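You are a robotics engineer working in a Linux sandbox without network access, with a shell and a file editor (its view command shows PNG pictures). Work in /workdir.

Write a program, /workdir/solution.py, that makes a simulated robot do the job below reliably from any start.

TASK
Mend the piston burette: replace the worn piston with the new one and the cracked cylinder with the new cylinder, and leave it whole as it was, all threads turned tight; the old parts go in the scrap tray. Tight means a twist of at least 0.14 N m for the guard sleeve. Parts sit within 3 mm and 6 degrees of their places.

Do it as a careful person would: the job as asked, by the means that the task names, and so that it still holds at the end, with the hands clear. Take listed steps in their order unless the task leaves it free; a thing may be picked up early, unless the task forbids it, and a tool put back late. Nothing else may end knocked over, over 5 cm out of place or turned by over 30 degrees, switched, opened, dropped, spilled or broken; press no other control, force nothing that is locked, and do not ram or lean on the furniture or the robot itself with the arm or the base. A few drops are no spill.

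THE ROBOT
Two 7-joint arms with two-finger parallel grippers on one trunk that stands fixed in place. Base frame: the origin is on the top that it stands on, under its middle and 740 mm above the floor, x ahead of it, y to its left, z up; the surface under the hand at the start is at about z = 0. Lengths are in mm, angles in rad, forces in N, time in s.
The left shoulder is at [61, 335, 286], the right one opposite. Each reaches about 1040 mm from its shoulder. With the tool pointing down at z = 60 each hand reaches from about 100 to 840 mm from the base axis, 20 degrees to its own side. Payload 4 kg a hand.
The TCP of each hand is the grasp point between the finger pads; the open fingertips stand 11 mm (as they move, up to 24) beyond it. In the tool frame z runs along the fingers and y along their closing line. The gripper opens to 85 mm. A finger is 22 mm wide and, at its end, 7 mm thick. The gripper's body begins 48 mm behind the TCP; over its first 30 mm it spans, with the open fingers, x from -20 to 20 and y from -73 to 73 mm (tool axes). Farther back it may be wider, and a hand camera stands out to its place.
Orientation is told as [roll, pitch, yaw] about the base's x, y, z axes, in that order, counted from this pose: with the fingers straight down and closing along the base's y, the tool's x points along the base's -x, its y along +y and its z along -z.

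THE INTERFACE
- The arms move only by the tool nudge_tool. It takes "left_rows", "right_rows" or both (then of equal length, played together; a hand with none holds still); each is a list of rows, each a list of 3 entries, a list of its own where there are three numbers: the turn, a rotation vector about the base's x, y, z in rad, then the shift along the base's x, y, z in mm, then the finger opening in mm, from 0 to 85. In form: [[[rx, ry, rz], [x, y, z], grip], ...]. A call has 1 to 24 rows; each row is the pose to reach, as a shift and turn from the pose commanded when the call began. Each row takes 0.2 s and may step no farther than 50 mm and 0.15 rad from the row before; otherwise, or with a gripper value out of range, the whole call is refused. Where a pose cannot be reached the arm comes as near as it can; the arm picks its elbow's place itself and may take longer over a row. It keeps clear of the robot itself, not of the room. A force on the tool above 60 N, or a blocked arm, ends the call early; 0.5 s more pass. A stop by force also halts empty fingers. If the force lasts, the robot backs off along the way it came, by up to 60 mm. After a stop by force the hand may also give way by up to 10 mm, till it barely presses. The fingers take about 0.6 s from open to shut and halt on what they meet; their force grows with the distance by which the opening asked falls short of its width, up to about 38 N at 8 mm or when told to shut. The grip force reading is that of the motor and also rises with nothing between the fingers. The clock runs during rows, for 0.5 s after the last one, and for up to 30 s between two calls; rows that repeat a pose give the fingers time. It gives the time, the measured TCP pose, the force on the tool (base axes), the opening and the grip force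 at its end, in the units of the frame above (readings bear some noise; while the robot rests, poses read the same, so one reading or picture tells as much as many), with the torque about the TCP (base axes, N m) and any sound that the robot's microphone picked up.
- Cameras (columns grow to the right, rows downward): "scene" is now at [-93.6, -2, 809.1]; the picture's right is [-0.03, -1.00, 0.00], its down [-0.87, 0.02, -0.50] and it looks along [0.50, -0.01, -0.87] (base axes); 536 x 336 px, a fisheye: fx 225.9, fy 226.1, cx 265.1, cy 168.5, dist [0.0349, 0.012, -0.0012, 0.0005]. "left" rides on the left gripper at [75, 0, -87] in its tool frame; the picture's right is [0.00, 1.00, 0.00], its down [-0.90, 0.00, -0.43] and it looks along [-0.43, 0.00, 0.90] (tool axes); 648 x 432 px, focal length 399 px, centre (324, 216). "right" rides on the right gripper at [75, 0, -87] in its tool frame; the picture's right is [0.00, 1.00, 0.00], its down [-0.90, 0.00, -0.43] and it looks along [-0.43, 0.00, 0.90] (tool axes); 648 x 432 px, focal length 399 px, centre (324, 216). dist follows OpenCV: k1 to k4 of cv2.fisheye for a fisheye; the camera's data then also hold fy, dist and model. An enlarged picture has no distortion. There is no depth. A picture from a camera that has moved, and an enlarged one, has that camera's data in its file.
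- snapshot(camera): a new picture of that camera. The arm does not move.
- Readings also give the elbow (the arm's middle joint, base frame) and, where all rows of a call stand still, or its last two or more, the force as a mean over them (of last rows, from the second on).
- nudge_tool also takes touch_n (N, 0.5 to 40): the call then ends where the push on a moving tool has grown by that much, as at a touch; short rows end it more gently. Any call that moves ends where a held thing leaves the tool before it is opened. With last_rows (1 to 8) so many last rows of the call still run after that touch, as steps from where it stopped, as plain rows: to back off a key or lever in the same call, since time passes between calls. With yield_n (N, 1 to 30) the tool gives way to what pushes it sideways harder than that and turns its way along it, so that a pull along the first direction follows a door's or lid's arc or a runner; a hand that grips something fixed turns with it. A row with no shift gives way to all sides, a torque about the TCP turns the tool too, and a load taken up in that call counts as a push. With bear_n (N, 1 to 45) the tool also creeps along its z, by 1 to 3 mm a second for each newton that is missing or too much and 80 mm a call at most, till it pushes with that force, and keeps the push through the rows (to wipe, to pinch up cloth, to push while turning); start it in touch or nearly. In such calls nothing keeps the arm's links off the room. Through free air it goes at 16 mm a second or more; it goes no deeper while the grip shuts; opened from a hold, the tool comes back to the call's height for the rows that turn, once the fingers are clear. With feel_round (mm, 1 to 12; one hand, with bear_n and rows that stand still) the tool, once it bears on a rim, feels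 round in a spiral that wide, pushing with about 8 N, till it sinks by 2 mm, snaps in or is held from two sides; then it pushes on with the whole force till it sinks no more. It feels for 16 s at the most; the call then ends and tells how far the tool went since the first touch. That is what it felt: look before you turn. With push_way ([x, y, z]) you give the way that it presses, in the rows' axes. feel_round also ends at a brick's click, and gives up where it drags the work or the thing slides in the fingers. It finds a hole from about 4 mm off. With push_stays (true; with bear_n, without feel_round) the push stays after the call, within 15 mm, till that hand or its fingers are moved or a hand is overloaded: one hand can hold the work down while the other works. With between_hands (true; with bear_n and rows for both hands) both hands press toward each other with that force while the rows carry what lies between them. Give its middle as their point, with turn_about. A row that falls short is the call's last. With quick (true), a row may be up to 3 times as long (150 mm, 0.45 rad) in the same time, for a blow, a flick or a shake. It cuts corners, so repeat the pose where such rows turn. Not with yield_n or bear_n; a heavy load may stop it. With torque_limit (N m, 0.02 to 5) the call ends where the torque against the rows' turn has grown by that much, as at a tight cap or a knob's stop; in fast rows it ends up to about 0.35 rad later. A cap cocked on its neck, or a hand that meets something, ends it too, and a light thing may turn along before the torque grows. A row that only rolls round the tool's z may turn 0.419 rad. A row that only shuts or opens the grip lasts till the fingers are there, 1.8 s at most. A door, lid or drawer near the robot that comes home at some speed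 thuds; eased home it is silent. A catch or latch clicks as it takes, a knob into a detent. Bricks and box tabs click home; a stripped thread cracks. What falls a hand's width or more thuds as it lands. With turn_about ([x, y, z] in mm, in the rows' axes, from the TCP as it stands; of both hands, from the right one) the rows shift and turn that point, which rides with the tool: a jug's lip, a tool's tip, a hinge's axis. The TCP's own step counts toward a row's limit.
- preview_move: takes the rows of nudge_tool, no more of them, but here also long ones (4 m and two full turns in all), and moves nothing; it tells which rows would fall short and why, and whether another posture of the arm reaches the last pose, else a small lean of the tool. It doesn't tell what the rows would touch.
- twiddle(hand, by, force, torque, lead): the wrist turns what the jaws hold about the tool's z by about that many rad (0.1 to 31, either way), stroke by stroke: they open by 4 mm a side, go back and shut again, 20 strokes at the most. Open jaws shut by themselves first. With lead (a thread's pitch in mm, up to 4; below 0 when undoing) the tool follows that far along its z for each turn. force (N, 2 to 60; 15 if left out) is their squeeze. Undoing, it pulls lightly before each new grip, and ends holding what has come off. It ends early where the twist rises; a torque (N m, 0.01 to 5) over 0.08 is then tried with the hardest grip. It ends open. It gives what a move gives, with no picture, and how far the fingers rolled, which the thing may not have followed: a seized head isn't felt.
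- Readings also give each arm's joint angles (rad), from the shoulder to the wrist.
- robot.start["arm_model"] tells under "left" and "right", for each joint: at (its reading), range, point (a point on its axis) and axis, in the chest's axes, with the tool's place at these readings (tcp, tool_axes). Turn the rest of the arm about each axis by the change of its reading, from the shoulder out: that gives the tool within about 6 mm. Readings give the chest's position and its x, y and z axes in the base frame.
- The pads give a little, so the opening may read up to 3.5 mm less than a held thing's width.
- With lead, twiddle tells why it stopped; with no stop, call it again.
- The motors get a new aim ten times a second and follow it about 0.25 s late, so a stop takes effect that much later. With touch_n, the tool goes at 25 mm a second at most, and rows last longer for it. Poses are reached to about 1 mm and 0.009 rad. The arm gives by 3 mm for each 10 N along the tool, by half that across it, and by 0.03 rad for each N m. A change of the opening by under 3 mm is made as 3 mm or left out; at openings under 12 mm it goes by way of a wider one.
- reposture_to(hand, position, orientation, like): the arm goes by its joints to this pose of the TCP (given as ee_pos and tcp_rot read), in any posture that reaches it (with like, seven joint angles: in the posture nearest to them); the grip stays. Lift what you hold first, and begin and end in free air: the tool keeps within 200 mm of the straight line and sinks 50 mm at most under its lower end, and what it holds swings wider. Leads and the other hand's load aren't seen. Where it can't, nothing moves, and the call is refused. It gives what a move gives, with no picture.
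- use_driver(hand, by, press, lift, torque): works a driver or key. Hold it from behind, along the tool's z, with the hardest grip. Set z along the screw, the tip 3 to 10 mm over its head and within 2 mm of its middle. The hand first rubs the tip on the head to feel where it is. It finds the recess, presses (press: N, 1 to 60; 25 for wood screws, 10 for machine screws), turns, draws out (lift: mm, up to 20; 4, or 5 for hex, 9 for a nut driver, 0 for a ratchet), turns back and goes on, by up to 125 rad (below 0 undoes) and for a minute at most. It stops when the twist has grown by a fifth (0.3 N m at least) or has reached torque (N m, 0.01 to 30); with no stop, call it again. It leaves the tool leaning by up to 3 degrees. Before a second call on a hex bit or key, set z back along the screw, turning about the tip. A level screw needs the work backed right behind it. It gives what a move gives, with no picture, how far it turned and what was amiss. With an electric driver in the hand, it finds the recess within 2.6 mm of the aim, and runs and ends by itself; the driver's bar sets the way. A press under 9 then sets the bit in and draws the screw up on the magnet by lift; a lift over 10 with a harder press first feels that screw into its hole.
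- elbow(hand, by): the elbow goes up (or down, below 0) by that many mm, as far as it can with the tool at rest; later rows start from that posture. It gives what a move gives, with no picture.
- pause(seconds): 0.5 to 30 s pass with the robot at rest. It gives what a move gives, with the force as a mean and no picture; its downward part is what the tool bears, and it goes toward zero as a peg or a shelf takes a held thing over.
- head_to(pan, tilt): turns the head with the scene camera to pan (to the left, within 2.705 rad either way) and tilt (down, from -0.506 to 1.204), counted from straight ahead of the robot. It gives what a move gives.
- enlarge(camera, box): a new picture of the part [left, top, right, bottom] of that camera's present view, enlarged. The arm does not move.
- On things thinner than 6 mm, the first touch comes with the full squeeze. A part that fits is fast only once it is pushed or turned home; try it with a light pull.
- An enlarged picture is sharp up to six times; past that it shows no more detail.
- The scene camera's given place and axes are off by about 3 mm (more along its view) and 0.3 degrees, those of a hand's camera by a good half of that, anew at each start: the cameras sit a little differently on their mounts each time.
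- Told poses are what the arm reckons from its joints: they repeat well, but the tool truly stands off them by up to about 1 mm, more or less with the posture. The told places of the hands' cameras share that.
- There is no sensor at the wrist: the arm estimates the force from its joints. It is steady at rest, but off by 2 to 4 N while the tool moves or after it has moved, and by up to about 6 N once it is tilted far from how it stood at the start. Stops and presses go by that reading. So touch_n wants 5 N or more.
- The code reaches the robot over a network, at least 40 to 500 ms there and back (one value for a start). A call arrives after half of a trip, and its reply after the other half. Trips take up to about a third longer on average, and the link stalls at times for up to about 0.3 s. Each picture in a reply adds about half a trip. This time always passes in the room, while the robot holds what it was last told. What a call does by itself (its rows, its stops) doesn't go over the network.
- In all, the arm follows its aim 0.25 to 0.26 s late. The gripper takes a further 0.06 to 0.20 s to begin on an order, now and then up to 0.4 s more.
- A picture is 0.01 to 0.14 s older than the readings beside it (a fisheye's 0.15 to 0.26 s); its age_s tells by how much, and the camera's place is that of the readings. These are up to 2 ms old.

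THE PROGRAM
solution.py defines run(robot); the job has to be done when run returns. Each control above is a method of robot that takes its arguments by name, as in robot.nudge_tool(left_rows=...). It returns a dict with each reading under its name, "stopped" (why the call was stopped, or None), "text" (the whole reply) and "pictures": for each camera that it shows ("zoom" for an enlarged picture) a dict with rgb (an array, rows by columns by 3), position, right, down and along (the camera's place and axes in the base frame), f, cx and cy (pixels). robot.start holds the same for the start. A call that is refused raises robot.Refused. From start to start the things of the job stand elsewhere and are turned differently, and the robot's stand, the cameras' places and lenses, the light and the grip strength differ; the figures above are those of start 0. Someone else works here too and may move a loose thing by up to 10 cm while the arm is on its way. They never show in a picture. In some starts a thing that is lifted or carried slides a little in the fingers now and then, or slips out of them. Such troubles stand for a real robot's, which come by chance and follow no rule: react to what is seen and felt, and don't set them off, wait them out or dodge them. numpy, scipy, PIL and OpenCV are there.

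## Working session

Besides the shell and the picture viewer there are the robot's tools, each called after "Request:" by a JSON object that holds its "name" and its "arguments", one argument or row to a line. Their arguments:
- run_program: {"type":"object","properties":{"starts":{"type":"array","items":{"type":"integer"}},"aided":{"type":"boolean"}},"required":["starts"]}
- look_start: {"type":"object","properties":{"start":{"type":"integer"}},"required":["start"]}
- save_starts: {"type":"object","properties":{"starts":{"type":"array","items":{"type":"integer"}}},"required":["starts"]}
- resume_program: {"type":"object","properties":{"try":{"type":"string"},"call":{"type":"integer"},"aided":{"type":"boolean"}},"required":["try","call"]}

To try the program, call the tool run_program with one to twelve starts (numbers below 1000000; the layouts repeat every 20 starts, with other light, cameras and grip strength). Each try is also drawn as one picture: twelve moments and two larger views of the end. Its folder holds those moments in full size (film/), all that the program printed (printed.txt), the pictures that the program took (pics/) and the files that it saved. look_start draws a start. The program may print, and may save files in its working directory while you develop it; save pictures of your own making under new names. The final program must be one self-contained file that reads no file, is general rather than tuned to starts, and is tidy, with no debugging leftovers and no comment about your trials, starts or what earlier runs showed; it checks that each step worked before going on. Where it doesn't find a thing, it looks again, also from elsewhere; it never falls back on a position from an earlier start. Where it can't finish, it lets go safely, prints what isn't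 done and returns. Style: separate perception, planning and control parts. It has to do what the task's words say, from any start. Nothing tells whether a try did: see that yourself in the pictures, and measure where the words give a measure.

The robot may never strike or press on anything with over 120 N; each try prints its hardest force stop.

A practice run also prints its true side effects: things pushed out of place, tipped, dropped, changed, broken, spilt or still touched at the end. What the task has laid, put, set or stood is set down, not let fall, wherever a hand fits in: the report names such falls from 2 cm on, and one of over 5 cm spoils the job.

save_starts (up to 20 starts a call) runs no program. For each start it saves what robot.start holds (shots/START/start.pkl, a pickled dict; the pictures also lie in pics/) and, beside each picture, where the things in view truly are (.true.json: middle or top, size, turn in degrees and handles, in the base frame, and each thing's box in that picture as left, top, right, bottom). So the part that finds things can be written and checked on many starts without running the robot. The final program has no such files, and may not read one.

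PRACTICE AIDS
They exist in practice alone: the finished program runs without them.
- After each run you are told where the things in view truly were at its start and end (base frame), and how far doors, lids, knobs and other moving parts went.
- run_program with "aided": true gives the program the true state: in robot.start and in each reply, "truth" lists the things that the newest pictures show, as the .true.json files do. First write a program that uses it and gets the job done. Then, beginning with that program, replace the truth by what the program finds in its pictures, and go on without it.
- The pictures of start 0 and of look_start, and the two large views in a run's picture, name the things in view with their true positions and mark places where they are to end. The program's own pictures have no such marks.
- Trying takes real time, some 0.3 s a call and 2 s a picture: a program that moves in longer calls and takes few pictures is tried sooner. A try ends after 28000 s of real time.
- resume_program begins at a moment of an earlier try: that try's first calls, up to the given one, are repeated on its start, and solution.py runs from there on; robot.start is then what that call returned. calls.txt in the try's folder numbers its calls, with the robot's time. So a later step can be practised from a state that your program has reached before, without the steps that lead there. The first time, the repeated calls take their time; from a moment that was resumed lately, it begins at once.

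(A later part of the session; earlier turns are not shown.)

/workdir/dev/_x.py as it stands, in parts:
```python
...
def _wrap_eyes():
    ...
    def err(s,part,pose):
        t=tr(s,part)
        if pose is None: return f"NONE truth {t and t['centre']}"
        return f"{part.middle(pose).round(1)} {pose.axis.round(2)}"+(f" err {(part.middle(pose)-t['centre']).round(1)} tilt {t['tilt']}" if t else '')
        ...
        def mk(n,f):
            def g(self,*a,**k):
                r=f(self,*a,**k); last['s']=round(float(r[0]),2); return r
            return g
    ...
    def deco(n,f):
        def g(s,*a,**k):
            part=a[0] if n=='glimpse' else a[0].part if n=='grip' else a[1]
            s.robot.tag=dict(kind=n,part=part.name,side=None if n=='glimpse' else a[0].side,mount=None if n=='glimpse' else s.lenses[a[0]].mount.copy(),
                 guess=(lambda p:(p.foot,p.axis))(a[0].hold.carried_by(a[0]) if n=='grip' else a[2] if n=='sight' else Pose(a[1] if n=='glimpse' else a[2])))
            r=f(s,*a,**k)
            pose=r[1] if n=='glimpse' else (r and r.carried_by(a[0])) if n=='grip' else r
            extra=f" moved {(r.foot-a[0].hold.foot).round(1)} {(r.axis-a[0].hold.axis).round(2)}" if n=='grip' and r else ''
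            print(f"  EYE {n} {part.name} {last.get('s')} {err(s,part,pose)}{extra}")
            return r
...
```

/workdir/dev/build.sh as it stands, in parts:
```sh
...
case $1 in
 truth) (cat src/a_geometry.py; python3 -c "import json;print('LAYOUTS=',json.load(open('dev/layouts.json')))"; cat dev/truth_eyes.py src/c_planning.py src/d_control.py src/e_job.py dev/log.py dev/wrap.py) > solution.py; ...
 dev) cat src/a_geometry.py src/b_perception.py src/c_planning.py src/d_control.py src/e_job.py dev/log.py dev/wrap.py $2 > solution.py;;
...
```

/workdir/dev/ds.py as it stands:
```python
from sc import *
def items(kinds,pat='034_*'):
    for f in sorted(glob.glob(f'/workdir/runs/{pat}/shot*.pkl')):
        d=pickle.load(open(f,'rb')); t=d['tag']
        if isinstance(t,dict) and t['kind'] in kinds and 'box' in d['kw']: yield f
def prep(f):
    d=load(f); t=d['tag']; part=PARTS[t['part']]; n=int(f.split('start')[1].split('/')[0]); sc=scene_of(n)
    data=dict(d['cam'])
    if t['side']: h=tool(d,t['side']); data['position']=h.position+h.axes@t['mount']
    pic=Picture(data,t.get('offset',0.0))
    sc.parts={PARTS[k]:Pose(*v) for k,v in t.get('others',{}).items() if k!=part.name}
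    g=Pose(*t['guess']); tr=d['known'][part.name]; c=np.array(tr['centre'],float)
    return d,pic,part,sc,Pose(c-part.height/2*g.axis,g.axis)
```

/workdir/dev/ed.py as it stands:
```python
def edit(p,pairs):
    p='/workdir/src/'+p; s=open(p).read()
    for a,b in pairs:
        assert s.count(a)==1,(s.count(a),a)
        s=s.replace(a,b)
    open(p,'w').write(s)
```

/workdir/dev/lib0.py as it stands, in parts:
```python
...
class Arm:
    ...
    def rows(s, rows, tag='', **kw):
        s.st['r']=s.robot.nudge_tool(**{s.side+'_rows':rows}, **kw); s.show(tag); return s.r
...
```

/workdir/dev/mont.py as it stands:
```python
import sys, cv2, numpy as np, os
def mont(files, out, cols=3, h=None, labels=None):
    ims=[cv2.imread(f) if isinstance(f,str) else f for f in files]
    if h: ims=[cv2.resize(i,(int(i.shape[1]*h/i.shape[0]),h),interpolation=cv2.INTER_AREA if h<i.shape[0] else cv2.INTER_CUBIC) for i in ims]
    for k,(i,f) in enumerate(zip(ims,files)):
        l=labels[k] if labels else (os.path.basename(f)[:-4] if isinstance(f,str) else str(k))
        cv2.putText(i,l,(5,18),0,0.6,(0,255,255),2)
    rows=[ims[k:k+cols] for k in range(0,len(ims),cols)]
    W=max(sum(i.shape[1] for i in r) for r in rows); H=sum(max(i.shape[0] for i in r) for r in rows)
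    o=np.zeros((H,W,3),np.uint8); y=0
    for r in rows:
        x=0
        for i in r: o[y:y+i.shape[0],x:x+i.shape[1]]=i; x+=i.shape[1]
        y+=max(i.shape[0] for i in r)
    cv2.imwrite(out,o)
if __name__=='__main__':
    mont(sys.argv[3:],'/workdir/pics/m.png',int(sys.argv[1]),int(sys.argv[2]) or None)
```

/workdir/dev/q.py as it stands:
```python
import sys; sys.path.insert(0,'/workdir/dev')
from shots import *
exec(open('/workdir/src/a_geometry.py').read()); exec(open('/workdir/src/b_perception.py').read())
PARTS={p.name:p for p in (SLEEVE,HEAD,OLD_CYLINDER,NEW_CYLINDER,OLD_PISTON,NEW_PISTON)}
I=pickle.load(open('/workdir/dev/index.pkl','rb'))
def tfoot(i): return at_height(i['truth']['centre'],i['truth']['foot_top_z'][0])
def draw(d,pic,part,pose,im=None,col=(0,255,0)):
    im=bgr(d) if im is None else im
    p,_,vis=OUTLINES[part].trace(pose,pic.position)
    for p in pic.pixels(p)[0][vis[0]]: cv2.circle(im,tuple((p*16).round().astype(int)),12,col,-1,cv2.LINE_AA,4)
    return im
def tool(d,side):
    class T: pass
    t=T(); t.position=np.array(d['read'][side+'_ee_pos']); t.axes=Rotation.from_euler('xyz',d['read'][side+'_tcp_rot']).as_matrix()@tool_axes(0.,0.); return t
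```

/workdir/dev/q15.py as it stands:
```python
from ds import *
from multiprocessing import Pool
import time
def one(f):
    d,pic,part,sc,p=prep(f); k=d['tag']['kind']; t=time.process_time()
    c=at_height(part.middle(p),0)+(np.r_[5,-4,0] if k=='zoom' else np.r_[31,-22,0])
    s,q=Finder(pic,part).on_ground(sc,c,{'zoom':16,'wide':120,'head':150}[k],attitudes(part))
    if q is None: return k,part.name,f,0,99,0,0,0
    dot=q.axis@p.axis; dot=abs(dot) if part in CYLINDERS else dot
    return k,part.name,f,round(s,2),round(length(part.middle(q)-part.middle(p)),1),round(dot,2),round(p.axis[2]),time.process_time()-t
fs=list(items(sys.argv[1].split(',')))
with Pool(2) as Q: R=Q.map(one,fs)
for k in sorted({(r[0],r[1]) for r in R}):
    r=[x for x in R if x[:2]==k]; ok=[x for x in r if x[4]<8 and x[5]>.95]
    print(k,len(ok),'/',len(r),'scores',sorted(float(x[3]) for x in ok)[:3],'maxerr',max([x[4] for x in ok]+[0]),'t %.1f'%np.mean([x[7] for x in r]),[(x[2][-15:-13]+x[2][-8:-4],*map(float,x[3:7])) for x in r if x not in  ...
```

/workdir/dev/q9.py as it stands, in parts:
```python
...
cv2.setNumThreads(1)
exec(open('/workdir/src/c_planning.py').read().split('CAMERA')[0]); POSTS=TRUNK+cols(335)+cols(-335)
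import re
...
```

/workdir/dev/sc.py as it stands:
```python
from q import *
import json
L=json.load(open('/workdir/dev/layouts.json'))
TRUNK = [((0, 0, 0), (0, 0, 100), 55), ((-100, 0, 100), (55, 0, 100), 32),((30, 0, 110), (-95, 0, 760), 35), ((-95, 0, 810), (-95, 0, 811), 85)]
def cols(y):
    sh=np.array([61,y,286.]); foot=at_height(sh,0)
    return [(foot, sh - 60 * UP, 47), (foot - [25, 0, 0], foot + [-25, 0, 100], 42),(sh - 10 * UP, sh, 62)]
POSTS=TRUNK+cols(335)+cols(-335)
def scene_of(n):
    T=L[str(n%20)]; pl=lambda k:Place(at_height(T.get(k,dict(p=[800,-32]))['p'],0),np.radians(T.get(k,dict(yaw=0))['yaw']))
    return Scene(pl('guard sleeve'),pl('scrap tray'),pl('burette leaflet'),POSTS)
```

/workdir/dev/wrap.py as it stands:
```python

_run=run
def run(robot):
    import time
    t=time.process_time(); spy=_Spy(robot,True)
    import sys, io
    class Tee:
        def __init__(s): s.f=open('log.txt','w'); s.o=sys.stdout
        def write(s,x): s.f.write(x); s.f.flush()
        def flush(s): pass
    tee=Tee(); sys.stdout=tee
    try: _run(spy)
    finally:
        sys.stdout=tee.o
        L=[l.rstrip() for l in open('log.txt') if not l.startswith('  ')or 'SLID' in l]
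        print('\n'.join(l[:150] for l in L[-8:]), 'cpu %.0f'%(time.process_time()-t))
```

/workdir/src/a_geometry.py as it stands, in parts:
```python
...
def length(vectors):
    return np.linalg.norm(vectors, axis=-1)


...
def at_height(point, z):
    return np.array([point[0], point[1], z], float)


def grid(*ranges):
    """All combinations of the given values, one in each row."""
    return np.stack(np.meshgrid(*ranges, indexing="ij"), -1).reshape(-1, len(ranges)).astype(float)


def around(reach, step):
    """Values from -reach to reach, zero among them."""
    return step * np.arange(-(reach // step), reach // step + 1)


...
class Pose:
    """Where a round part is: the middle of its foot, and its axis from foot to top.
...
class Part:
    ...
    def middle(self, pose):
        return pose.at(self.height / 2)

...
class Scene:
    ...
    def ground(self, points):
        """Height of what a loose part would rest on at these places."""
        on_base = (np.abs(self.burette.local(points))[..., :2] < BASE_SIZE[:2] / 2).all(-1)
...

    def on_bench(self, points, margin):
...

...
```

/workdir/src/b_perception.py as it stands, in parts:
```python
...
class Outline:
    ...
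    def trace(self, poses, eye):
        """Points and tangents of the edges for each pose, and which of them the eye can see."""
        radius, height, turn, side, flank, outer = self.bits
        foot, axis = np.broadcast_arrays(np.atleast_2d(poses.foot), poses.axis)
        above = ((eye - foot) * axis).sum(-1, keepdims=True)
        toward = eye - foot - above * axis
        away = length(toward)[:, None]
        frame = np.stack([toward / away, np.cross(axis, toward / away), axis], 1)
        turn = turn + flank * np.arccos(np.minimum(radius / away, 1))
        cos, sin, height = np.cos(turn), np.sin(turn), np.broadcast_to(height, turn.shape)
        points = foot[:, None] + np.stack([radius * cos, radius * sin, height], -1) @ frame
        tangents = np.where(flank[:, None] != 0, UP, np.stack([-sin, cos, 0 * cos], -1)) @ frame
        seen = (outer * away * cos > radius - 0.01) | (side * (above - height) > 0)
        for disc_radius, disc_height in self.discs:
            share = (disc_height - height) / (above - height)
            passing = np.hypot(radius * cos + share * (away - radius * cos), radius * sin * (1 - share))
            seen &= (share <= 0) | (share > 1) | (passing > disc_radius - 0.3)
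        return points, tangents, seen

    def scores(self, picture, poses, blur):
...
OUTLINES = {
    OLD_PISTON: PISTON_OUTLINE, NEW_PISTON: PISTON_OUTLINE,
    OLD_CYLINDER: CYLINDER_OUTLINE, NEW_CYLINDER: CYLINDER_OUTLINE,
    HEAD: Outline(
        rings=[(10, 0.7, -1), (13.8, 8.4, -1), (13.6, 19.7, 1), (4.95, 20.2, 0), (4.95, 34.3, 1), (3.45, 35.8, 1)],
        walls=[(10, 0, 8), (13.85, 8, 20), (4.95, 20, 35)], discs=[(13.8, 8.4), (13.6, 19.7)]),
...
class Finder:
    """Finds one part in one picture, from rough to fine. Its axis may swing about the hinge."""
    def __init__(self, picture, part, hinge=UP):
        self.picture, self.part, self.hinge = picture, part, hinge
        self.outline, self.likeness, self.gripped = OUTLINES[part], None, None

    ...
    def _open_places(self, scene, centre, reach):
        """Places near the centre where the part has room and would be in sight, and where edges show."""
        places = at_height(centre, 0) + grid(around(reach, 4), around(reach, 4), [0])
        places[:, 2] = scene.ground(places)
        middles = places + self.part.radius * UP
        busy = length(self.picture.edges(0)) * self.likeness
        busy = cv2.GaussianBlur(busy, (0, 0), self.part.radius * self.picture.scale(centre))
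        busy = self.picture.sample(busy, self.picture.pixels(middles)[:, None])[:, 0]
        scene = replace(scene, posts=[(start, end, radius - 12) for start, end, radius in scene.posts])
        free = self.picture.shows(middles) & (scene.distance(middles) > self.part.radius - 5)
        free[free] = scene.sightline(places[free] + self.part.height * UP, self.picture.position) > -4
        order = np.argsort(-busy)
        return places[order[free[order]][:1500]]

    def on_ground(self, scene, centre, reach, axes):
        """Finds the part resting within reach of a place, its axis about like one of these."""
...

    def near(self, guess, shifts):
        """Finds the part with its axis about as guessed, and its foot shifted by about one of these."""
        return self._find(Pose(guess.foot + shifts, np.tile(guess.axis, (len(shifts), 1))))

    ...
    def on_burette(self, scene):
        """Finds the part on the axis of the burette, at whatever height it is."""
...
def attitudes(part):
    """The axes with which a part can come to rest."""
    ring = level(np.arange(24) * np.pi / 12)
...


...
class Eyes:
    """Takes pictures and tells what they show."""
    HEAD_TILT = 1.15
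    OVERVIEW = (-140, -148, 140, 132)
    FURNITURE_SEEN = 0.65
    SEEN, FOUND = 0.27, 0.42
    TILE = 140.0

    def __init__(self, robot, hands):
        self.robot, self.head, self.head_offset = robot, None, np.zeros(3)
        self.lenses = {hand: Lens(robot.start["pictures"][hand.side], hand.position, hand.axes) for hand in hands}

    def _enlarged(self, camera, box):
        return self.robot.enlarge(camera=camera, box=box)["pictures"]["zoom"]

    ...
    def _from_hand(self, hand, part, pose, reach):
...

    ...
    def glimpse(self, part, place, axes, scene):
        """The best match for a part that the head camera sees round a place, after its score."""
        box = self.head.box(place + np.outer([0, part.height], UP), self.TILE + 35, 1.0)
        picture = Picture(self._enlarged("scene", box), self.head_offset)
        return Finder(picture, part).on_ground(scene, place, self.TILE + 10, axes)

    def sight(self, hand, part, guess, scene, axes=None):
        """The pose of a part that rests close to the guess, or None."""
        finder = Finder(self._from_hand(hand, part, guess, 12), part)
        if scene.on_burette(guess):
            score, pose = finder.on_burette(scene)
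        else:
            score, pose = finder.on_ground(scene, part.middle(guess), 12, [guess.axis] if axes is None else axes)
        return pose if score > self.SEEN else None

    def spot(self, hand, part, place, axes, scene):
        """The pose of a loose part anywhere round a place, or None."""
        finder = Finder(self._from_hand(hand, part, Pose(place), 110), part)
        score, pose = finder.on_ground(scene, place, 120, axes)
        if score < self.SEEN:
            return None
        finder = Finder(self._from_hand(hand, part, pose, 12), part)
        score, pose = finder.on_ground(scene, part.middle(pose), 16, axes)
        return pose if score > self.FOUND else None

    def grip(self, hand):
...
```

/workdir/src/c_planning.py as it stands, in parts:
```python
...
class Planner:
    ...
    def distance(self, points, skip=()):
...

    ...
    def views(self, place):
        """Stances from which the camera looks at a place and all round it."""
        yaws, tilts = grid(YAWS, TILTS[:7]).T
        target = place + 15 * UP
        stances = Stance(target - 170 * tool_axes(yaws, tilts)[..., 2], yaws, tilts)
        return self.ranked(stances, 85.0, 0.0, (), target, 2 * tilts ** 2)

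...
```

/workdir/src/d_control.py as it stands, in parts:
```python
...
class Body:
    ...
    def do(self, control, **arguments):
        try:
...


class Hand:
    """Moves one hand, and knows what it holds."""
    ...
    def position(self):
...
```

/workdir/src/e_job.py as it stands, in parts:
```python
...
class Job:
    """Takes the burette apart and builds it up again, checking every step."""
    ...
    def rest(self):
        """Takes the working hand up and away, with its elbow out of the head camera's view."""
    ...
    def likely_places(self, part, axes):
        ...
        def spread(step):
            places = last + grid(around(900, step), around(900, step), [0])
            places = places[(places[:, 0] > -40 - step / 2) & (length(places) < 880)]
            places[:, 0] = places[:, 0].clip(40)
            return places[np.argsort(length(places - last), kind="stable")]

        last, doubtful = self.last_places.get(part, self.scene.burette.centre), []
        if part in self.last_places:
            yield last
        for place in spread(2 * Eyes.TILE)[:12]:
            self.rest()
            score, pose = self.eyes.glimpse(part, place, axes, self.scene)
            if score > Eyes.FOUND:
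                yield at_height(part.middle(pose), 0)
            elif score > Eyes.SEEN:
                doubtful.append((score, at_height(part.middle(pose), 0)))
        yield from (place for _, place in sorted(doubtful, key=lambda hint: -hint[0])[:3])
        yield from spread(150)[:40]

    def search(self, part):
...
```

View /workdir/pics/m.png

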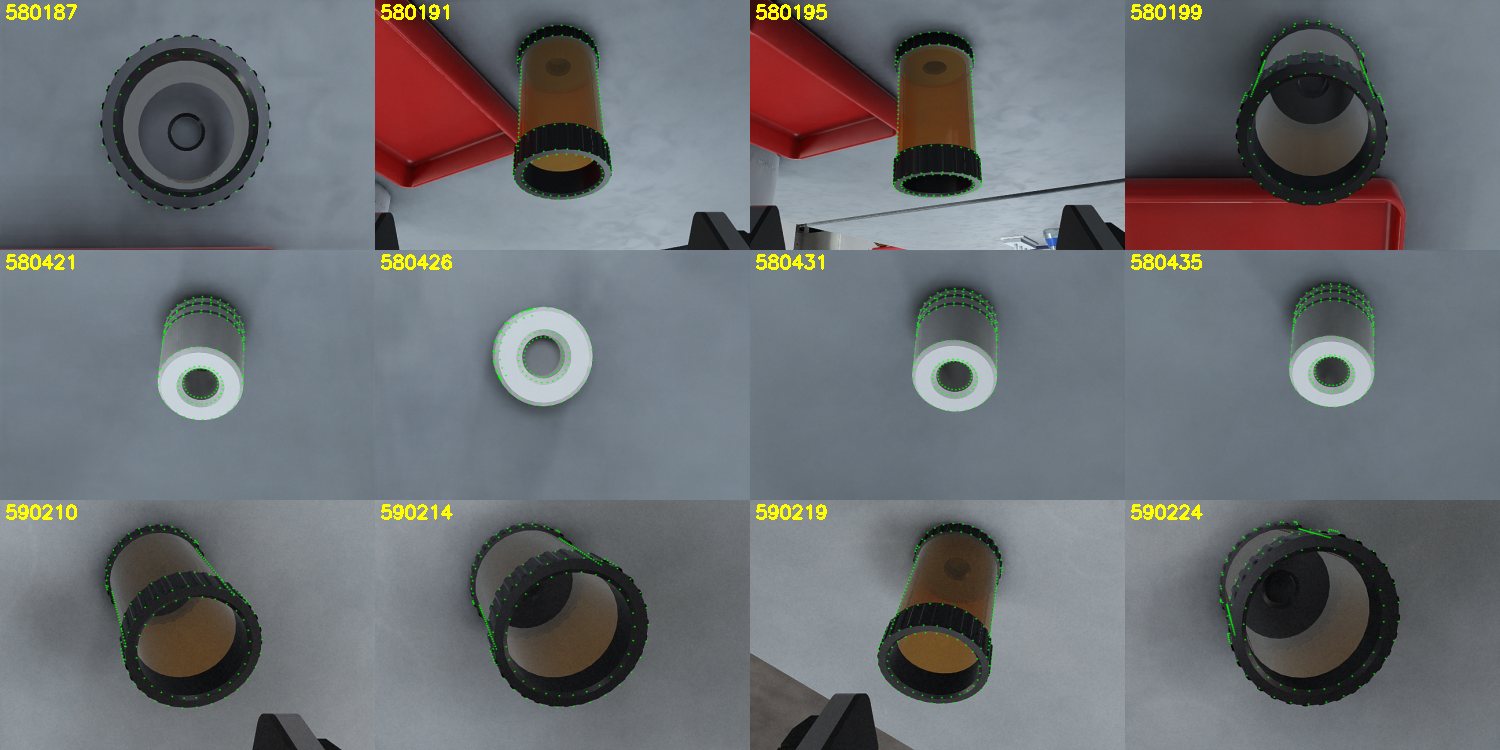

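```bash
cd /workdir/dev; cat > q17.py <<'E'
from ds import *
from mont import mont
ims=[];lab=[]
for a in sys.argv[1:]:
    f=glob.glob(f'/workdir/runs/034_start{a[:2]}/shot{a[2:]}.pkl')[0]
    d,pic,part,sc,p=prep(f); k=d['tag']['kind']; F=Finder(pic,part)
    c=at_height(part.middle(p),0)+np.r_[31,-22,0]
    s,q=F.on_ground(sc,c,120,attitudes(part)); s2,q2=F.on_ground(sc,part.middle(p),8,[p.axis])
    im=draw(d,pic,part,q,col=(0,0,255)); ims.append(draw(d,pic,part,q2,im)); lab.append(f'{a} {s:.2f} true {s2:.2f}')
mont(ims,'/workdir/pics/m.png',2,432,lab)
E
python3 q17.py 480608 580461 480626 480248
```

```text
(no output)
```

View /workdir/pics/m.png

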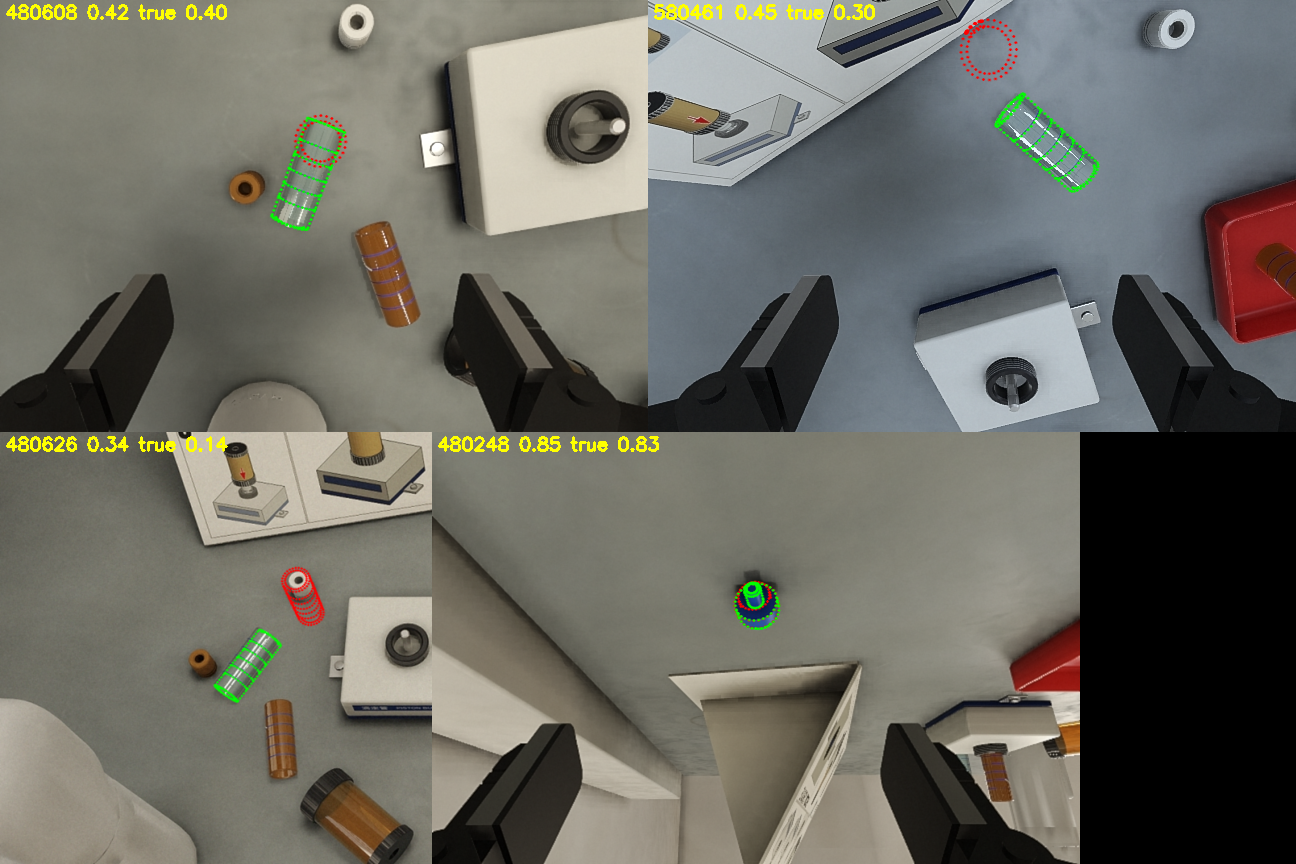

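```bash
cd /workdir/dev; python3 - <<'E'
from ed import edit
edit('b_perception.py',[
('''        """Points and tangents of the edges for each pose, and which of them the eye can see."""''',
'''        """Points and tangents of the edges for each pose, and how much of each the eye can see."""'''),
('''        return points, tangents, seen
''','''        slant = np.minimum(3 * away / np.hypot(away, above), 1)
        return points, tangents, seen * np.where(flank != 0, slant, 1)
'''),
('''        if scene.on_burette(guess):
            score, pose = finder.on_burette(scene)
        else:
            score, pose = finder.on_ground(scene, part.middle(guess), 12, [guess.axis] if axes is None else axes)
        return pose if score > self.SEEN else None
''','''        if scene.on_burette(guess):
            score, pose = finder.on_burette(scene)
        else:
            fit, flipped = (finder.on_ground(scene, part.middle(guess), 12, [end * guess.axis]) for end in (1, -1))
            score, pose = flipped if flipped[0] > max(fit[0] + 0.1, self.FOUND) else fit
        return pose if score > self.SEEN else None
'''),
('''guess, scene, axes=None):
        """The pose of a part that rests close to the guess, or None."""''','''guess, scene):
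        """The pose of a part that rests close to the guess, either way round, or None."""'''),
('''        finder = Finder(self._from_hand(hand, part, Pose(place), 110), part)
        score, pose = finder.on_ground(scene, place, 120, axes)
        if score < self.SEEN:
            return None
        finder = Finder(self._from_hand(hand, part, pose, 12), part)
        score, pose = finder.on_ground(scene, part.middle(pose), 16, axes)
        return pose if score > self.FOUND else None
''','''        for _, hint in Finder(self._from_hand(hand, part, Pose(place), 110), part).hints(scene, place, 120, axes):
            finder = Finder(self._from_hand(hand, part, hint, 12), part)
            score, pose = finder.on_ground(scene, part.middle(hint), 16, axes)
            if score > self.FOUND:
                return pose
        return None
'''),
('''    def near(self, guess, shifts):''','''    def hints(self, scene, centre, reach, axes):
        """The best few matches for a part that rests within reach of a place, each after its score."""
        for _ in range(3):
            score, pose = self.on_ground(scene, centre, reach, axes)
            if score < 0.22:
                return
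            yield score, pose
            self.ruled_out.append(at_height(self.part.middle(pose), 0))

    def near(self, guess, shifts):'''),
('''self.gripped = OUTLINES[part], None, None''','''self.gripped, self.ruled_out = OUTLINES[part], None, None, []'''),
('''        places[:, 2] = scene.ground(places)
''','''        for tried in self.ruled_out:
            places = places[length(places - tried) > 14]
        places[:, 2] = scene.ground(places)
'''),
('''        """The best match for a part that the head camera sees round a place, after its score."""''',
'''        """The best matches for a part that the head camera sees round a place, each after its score."""'''),
('''        return Finder(picture, part).on_ground(scene, place, self.TILE + 10, axes)
''','''        return list(Finder(picture, part).hints(scene, place, self.TILE + 10, axes))
'''),
])
edit('c_planning.py',[('''target, 2 * tilts ** 2)''','''target, 4 * (tilts + 0.25) ** 2)''')])
E
sed -i 's/\[0\]\[vis\[0\]\]/[0][vis[0]>0]/' q.py; python3 q15.py zoom,wide,head | cut -c1-300; cat q9.py
```

```text
('head', 'cracked cylinder') 1 / 1 scores [0.53] maxerr 3.2 t 1.6 []
('head', 'guard sleeve') 8 / 8 scores [0.7, 0.72, 0.77] maxerr 6.4 t 2.1 []
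('head', 'new cylinder') 1 / 2 scores [0.38] maxerr 2.3 t 1.5 [('480626', 0.34, 84.7, 0.0, 0.0)]
('head', 'new piston') 4 / 6 scores [0.72, 0.74, 0.77] maxerr 2.0 t 2.3 [('580397', 0.73, 8.9, 0.0, 0.0), ('580438', 0.93, 12.0, 1.0, -1.0)]
('head', 'valve head') 1 / 2 scores [0.71] maxerr 6.4 t 3.3 [('580259', 0.82, 4.7, 0.79, 0.0)]
('head', 'worn piston') 3 / 4 scores [0.49, 0.72, 0.87] maxerr 3.1 t 2.4 [('480417', 0.67, 5.9, 0.0, 0.0)]
('wide', 'cracked cylinder') 4 / 4 scores [0.6, 0.62, 0.62] maxerr 2.5 t 1.5 []
('wide', 'guard sleeve') 32 / 32 scores [0.65, 0.68, 0.7] maxerr 5.6 t 2.1 []
('wide', 'new cylinder') 6 / 8 scores [0.39, 0.41, 0.46] maxerr 2.0 t 1.4 [('480608', 0.42, 32.7, 0.0, 0.0), ('580461', 0.37, 79.3, 0.0, 0.0)]
('wide', 'new piston') 20 / 24 scores [0.69, 0.7, 0.74] maxerr 1.2 t 2.2 [('580420', 0.72, 13.3, -1.0, -1.0), ('580425', 1.24, 12.4, 1.0, -1.0), ('580430', 0.82, 12.1, 1.0, -1.0), ('580434', 0.86, 12.0, 1.0, -1.0)]
('wide', 'valve head') 7 / 8 scores [0.61, 0.67, 0.72] maxerr 1.8 t 3.2 [('480248', 0.85, 6.7, -1.0, 0.0)]
('wide', 'worn piston') 15 / 16 scores [0.57, 0.58, 0.65] maxerr 2.3 t 2.3 [('590360', 0.68, 6.7, 0.0, 0.0)]
('zoom', 'cracked cylinder') 4 / 4 scores [0.68, 0.69, 0.71] maxerr 1.6 t 0.5 []
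('zoom', 'guard sleeve') 29 / 32 scores [0.58, 0.59, 0.66] maxerr 1.9 t 0.5 [('580187', 0.62, 0.8, -1.0, -1.0), ('590214', 0.56, 0.7, -1.0, -1.0), ('590224', 0.43, 0.8, -1.0, -1.0)]
('zoom', 'new cylinder') 8 / 8 scores [0.45, 0.5, 0.56] maxerr 0.9 t 0.5 []
('zoom', 'new piston') 20 / 24 scores [0.62, 0.63, 0.63] maxerr 1.3 t 0.5 [('580421', 0.74, 12.0, 1.0, -1.0), ('580426', 0.79, 12.2, 1.0, -1.0), ('580431', 0.76, 12.1, 1.0, -1.0), ('580435', 0.79, 12.2, 1.0, -1.0)]
('zoom', 'valve head') 8 / 8 scores [0.71, 0.72, 0.76] maxerr 1.7 t 0.6 []
('zoom', 'worn piston') 16 / 16 scores [0.55, 0.57, 0.59] maxerr 2.3 t 0.5 []
from sc import *
from multiprocessing import Pool
cv2.setNumThreads(1)
exec(open('/workdir/src/c_planning.py').read().split('CAMERA')[0]); POSTS=TRUNK+cols(335)+cols(-335)
import re
def one(r):
    n=int(r[-2:]); sc=replace(scene_of(n),posts=POSTS); sc.parts[SLEEVE]=sc.seat(SLEEVE); out=[]
    sh=np.array([float(x) for x in re.search(r'shift \[(.*?)\]',open(r+'/log.txt').read()).group(1).split()])
    for f in sorted(glob.glob(r+'/shot*.pkl')):
        d=load(f); t=d['tag']
        if isinstance(t,dict) and t['kind']=='glimpse' and 'new' in t['part']:
            part=PARTS[t['part']]; tp=at_height(L[str(n%20)][part.name]['p'],0); pic=Picture(d['cam'],sh)
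            s2=replace(sc,parts={**sc.parts,**({NEW_PISTON:Pose(at_height(L[str(n%20)]['new piston']['p'],0))} if part==NEW_CYLINDER else {})})
            s,p=Finder(pic,part).on_ground(s2,t['guess'][0],150,[UP])
            inside=np.abs(tp-t['guess'][0]).max()<150
            if inside: out.append(f"{part.name[4:7]} TRUE {s:.2f} e{length(p.foot-tp):.0f} ({Finder(pic,part).on_ground(s2,tp,12,[UP])[0]:.2f})")
            elif s>0.3: out.append(f"{part.name[4:7]} false {s:.2f} {p.foot[:2].round()}")
    return f'{n} '+'; '.join(out)
if __name__=='__main__':
    with Pool(2) as P:
        for l in P.map(one,sorted(glob.glob(f'/workdir/runs/{sys.argv[1]}_*'))): print(l)
```

```bash
cd /workdir/dev; python3 - <<'E'
from ed import edit
edit('e_job.py',[
('''            places = last + grid(around(900, step), around(900, step), [0])
            places = places[(places[:, 0] > -40 - step / 2) & (length(places) < 880)]
            places[:, 0] = places[:, 0].clip(40)
            return places[np.argsort(length(places - last), kind="stable")]

        last, doubtful = self.last_places.get(part, self.scene.burette.centre), []
        if part in self.last_places:
            yield last
        for place in spread(2 * Eyes.TILE)[:12]:
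            self.rest()
            score, pose = self.eyes.glimpse(part, place, axes, self.scene)
            if score > Eyes.FOUND:
                yield at_height(part.middle(pose), 0)
            elif score > Eyes.SEEN:
                doubtful.append((score, at_height(part.middle(pose), 0)))
        yield from (place for _, place in sorted(doubtful, key=lambda hint: -hint[0])[:3])
        yield from spread(150)[:40]
''','''            places = last + grid(around(1200, step), around(1200, step), [0])
            places = places[self.scene.on_bench(places, -step / 3) & (length(places) < 1000)]
            return places[np.argsort(length(places - last), kind="stable")]

        last = self.last_places.get(part, self.scene.burette.centre)
        if part in self.last_places:
            yield last
        for tiles in np.split(spread(2 * Eyes.TILE), [5, 9]):
            doubtful = []
            for tile in tiles:
                self.rest()
                for score, pose in self.eyes.glimpse(part, tile, axes, self.scene):
                    if score > Eyes.SURE:
                        yield part.middle(pose)
                    elif score > Eyes.SEEN:
                        doubtful.append((score, part.middle(pose)))
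            yield from (place for _, place in sorted(doubtful, key=lambda hint: -hint[0])[:3])
        yield from spread(150)
'''),
])
edit('b_perception.py',[('''    SEEN, FOUND = 0.27, 0.42
''','''    HINTED, SEEN, FOUND, SURE = 0.22, 0.27, 0.42, 0.58
'''),('''            if score < 0.22:''','''            if score < Eyes.HINTED:''')])
s=open('probe.py').read()
s=s.replace("pose=r[1] if n=='glimpse' else","pose=(r[0][1] if r else None) if n=='glimpse' else")
s=s.replace("""            print(f"  EYE {n} {part.name} {last.get('s')} ""","""            if n=='glimpse': extra=' all '+str([round(float(x[0]),2) for x in r])
            print(f"  EYE {n} {part.name} {last.get('s') if n!='sight' else last.get('best')} """)
s=s.replace("last['s']=round(float(r[0]),2); return r","last['s']=round(float(r[0]),2); last.setdefault('all',[]).append(last['s']); last['best']=last['all'][0]; return r")
s=s.replace("            r=f(s,*a,**k)\n","            last['all']=[]; r=f(s,*a,**k)\n")
s=s.replace("{err(s,part,pose)}{extra}\")","{err(s,part,pose)}{extra} {last['all'] if n in('sight','spot') else ''}\")")
open('probe.py','w').write(s)
E
cat > inject.py <<'E'

# ---- development-only: lets parts fall during carries, to practise recovery
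def _inject(N=3,P=0.16):
    send=Hand._send; st={'n':0,'rng':None}
    def _send(self,rows,**o):
        if st['rng'] is None: st['rng']=np.random.default_rng(int(abs(self.body.robot.start['left_ee_pos'][0]*10+self.body.robot.start['right_ee_pos'][1]*1000)))
        rng=st['rng']
        if self.part is not None and not o and length(np.array(rows[-1][1]))>35 and st['n']<N and rng.random()<P:
            st['n']+=1; k=int(rng.integers(len(rows)//3,len(rows))); rows=[list(r) for r in rows[:k+2]]
            while len(rows)<k+2: rows.append(list(rows[-1]))
            rows[k][2]=rows[k+1][2]=2*self.part.radius+12
            self.body.do('nudge_tool',**{f'{self.side}_rows':rows}); self.aim=self.position,self.axes
            print('INJECT',self.part.name,self.position.round(),'bottom',round(self.bottom))
            return send(self,2*[[[0,0,0],[0,0,0],self.opening]])
        return send(self,rows,**o)
    Hand._send=_send
    search=Job.search
    def s(self,part):
        try: search(self,part)
        finally:
            t=self.body.robot.truth.get(part.name); p=self.scene.parts.get(part)
            if part in self.handled: print('FOUND',part.name,p and (part.middle(p).round(),p.axis.round(1)),'truth',t and (t['centre'],t['tilt']),'room',t and round(float(self.scene.distance(np.array(t['centre'],float),[part]))))
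    Job.search=s
_inject()
E
cd ..; cat dev/probe.py dev/inject.py > dev/_x.py; dev/build.sh dev dev/_x.py; sed -i 's/L\[-8:\]/L[-2:]/' dev/wrap.py; dev/build.sh dev dev/_x.py
```

```text
1775 solution.py
1775 solution.py
```

Request:
{"name": "run_program", "arguments": {
  "starts": [60,61,62,64,65,66,67,68],
  "aided": true
}}

```text
start 60: the program ran to its end; ended at 746 s after 356 calls; force stops 0; side effects: pb old cylinder was dropped, not set down; picture: runs/036_start60/film.png
truly, at the start (base frame, mm): new cylinder middle [246.0, 267.0, 35.0], turned 38.0 degrees; guard sleeve middle [208.0, 0.0, 92.0], turned -90.0 degrees; scrap top [218.0, -250.0, 4.0], turned -90.0 degrees; burette leaflet middle [455.0, -45.0, 133.0], turned -90.0 degrees; scrap tray middle [218.0, -250.0, 14.0], turned -90.0 degrees
truly, at the end (base frame, mm): new cylinder middle [208.0, 0.0, 80.0], turned -17.0 degrees; valve head middle [665.0, 227.0, 14.0], turned 173.0 degrees; guard sleeve middle [88.0, -121.0, 45.0], turned 138.0 degrees; cracked cylinder middle [214.0, -223.0, 39.0], turned -94.0 degrees; scrap top [218.0, -250.0, 4.0], turned -90.0 degrees
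FOUND valve head (array([664., 227.,  14.]), array([0.1, 1. , 0. ])) truth ([665.0, 227.0, 14.0], 90) room 25
Stopped: no hand can get at the valve head. Not done: put the valve head back; screw the guard sleeve on tight; take the hands away. cpu 155

start 61: the program ran to its end; ended at 766 s after 344 calls; force stops 0; side effects: none; picture: runs/036_start61/film.png
truly, at the start (base frame, mm): new piston middle [181.0, 200.0, 13.0], turned -121.0 degrees; new cylinder middle [282.0, 216.0, 35.0], turned -93.0 degrees; guard sleeve middle [308.0, 0.0, 92.0], turned -90.0 degrees; scrap top [318.0, -250.0, 4.0], turned -90.0 degrees; burette leaflet middle [570.0, 54.0, 133.0], turned -87.0 degrees; scrap tray middle [318.0, -250.0, 14.0], turned -90.0 degrees
truly, at the end (base frame, mm): valve head middle [308.0, 0.0, 125.0], turned -90.0 degrees; guard sleeve middle [308.0, 0.0, 92.0], turned 157.0 degrees; cracked cylinder middle [314.0, -220.0, 39.0], turned -100.0 degrees; scrap top [318.0, -250.0, 4.0], turned -90.0 degrees
FOUND guard sleeve (array([ 167., -121.,   44.]), array([0., 0., 1.])) truth ([167.0, -121.0, 45.0], 0) room 101
The burette is mended. cpu 39

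start 62: the program ran to its end; ended at 784 s after 397 calls; force stops 0; side effects: none; picture: runs/036_start62/film.png
truly, at the start (base frame, mm): new piston middle [118.0, 211.0, 13.0], turned -4.0 degrees; new cylinder middle [208.0, 219.0, 35.0], turned -1.0 degrees; guard sleeve middle [158.0, 50.0, 92.0], turned -90.0 degrees; scrap top [168.0, -200.0, 4.0], turned -90.0 degrees; burette leaflet middle [465.0, -87.0, 133.0], turned -71.0 degrees; scrap tray middle [168.0, -200.0, 14.0], turned -90.0 degrees
truly, at the end (base frame, mm): valve head middle [158.0, 51.0, 125.0], turned -90.0 degrees; guard sleeve middle [158.0, 50.0, 92.0], turned 38.0 degrees; cracked cylinder middle [185.0, -161.0, 39.0], turned -100.0 degrees; scrap top [168.0, -200.0, 4.0], turned -90.0 degrees
FOUND guard sleeve (array([ 82., 239.,  26.]), array([ 1. , -0.1,  0. ])) truth ([82.0, 239.0, 25.0], 90) room 47
The burette is mended. cpu 64

start 64: the program ran to its end; ended at 436 s after 220 calls; force stops 0; side effects: none; picture: runs/036_start64/film.png
truly, at the start (base frame, mm): new cylinder middle [567.0, 61.0, 35.0], turned -18.0 degrees; valve head middle [550.0, -42.0, 125.0], turned 0.0 degrees; guard sleeve middle [550.0, -42.0, 92.0], turned 0.0 degrees; scrap top [800.0, -32.0, 4.0], turned 0.0 degrees; burette leaflet middle [470.0, 262.0, 133.0], turned 2.0 degrees
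truly, at the end (base frame, mm): new cylinder middle [555.0, 32.0, 13.0], turned 89.0 degrees; valve head middle [370.0, 38.0, 18.0], turned 20.0 degrees; guard sleeve middle [569.0, -221.0, 45.0], turned -137.0 degrees; worn piston middle [834.0, -33.0, 17.0], turned -82.0 degrees; cracked cylinder middle [763.0, -50.0, 39.0], turned 110.0 degrees; scrap top [800.0, -32.0, 4.0], turned 0.0 degrees
FOUND new cylinder (array([557.,  34.,  13.]), array([ 1., -0.,  0.])) truth ([555.0, 32.0, 13.0], 90) room 18
Stopped: no hand can get at the new cylinder. Not done: fit the new cylinder; put the valve head back; screw the guard sleeve on tight; take the hands cpu 44

start 65: the program ran to its end; ended at 2130 s after 884 calls; force stops 0; side effects: none; picture: runs/036_start65/film.png
truly, at the start (base frame, mm): new cylinder middle [304.0, 155.0, 35.0], turned -66.0 degrees; guard sleeve middle [208.0, 100.0, 92.0], turned -90.0 degrees; scrap top [218.0, -150.0, 4.0], turned -90.0 degrees; burette leaflet middle [462.0, 128.0, 133.0], turned -93.0 degrees; scrap tray middle [218.0, -150.0, 14.0], turned -90.0 degrees
truly, at the end (base frame, mm): new cylinder middle [574.0, -124.0, 13.0], turned 136.0 degrees; valve head middle [-3.0, 106.0, 18.0], turned -138.0 degrees; guard sleeve middle [268.0, 260.0, 45.0], turned 152.0 degrees; cracked cylinder middle [234.0, -113.0, 39.0], turned -110.0 degrees; scrap top [218.0, -150.0, 4.0], turned -90.0 degrees; burette leaflet middle [462.0, 128.0, 133.0], turned -93.0 degrees
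Stopped: the new cylinder could not be brought to rest on the burette. Not done: fit the new cylinder; put the valve head back; screw the guard sleeve
While withdrawing: the right hand has no clear way out. cpu 722

start 66: the program ran to its end; ended at 270 s after 110 calls; force stops 0; side effects: none; picture: runs/036_start66/film.png
truly, at the start (base frame, mm): new cylinder middle [353.0, 92.0, 35.0], turned -57.0 degrees; guard sleeve middle [208.0, 100.0, 92.0], turned -90.0 degrees; scrap top [218.0, -150.0, 4.0], turned -90.0 degrees; burette leaflet middle [523.0, 44.0, 133.0], turned -98.0 degrees; scrap tray middle [218.0, -150.0, 14.0], turned -90.0 degrees
truly, at the end (base frame, mm): new cylinder middle [353.0, 92.0, 35.0], turned -57.0 degrees; valve head middle [208.0, 100.0, 125.0], turned -90.0 degrees; guard sleeve middle [573.0, -241.0, 25.0], turned 109.0 degrees; cracked cylinder middle [208.0, 100.0, 80.0], turned -90.0 degrees; scrap top [218.0, -150.0, 4.0], turned -90.0 degrees
FOUND guard sleeve (array([ 573., -241.,   26.]), array([0.9, 0.3, 0. ])) truth ([573.0, -241.0, 25.0], 90) room 60
Stopped: no hand can get at the guard sleeve. Not done: take off the guard sleeve; take off the valve head; scrap the cracked cylinder; scrap the worn cpu 22

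start 67: the program ran to its end; ended at 330 s after 155 calls; force stops 0; side effects: pb old piston was dropped, not set down; picture: runs/036_start67/film.png
truly, at the start (base frame, mm): new piston middle [338.0, 169.0, 13.0], turned 166.0 degrees; new cylinder middle [190.0, 290.0, 35.0], turned -118.0 degrees; guard sleeve middle [208.0, 0.0, 92.0], turned -90.0 degrees; scrap top [218.0, -250.0, 4.0], turned -90.0 degrees; burette leaflet middle [508.0, 76.0, 133.0], turned -92.0 degrees; scrap tray middle [218.0, -250.0, 14.0], turned -90.0 degrees
truly, at the end (base frame, mm): new piston middle [338.0, 169.0, 13.0], turned 166.0 degrees; new cylinder middle [190.0, 290.0, 35.0], turned -118.0 degrees; valve head middle [108.0, 141.0, 18.0], turned -80.0 degrees; guard sleeve middle [228.0, 180.0, 45.0], turned 157.0 degrees; worn piston middle [131.0, -177.0, 10.0], turned 92.0 degrees; cracked cylinder middle [234.0, -221.0, 39.0], turned -130.0 degrees; scrap top [218.0, -250.0, 4.0], turned -90.0 degrees
FOUND worn piston (array([ 131., -177.,   10.]), array([1., 0., 0.])) truth ([131.0, -177.0, 10.0], 90) room 24
Stopped: no hand can get at the worn piston. Not done: scrap the worn piston; fit the new piston; fit the new cylinder; put the valve head back; screw cpu 23

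start 68: the program ran to its end; ended at 586 s after 295 calls; force stops 0; side effects: none; picture: runs/036_start68/film.png
truly, at the start (base frame, mm): new piston middle [302.0, 190.0, 13.0], turned -27.0 degrees; new cylinder middle [179.0, 335.0, 35.0], turned -125.0 degrees; guard sleeve middle [258.0, 100.0, 92.0], turned -90.0 degrees; scrap top [268.0, -150.0, 4.0], turned -90.0 degrees; burette leaflet middle [528.0, 135.0, 133.0], turned -79.0 degrees; scrap tray middle [268.0, -150.0, 14.0], turned -90.0 degrees
truly, at the end (base frame, mm): new piston middle [258.0, 100.0, 74.0], turned -34.0 degrees; valve head middle [258.0, 100.0, 125.0], turned -89.0 degrees; guard sleeve middle [258.0, 100.0, 92.0], turned 157.0 degrees; cracked cylinder middle [268.0, -123.0, 39.0], turned -110.0 degrees; scrap top [268.0, -150.0, 4.0], turned -90.0 degrees
The burette is mended. cpu 27
```

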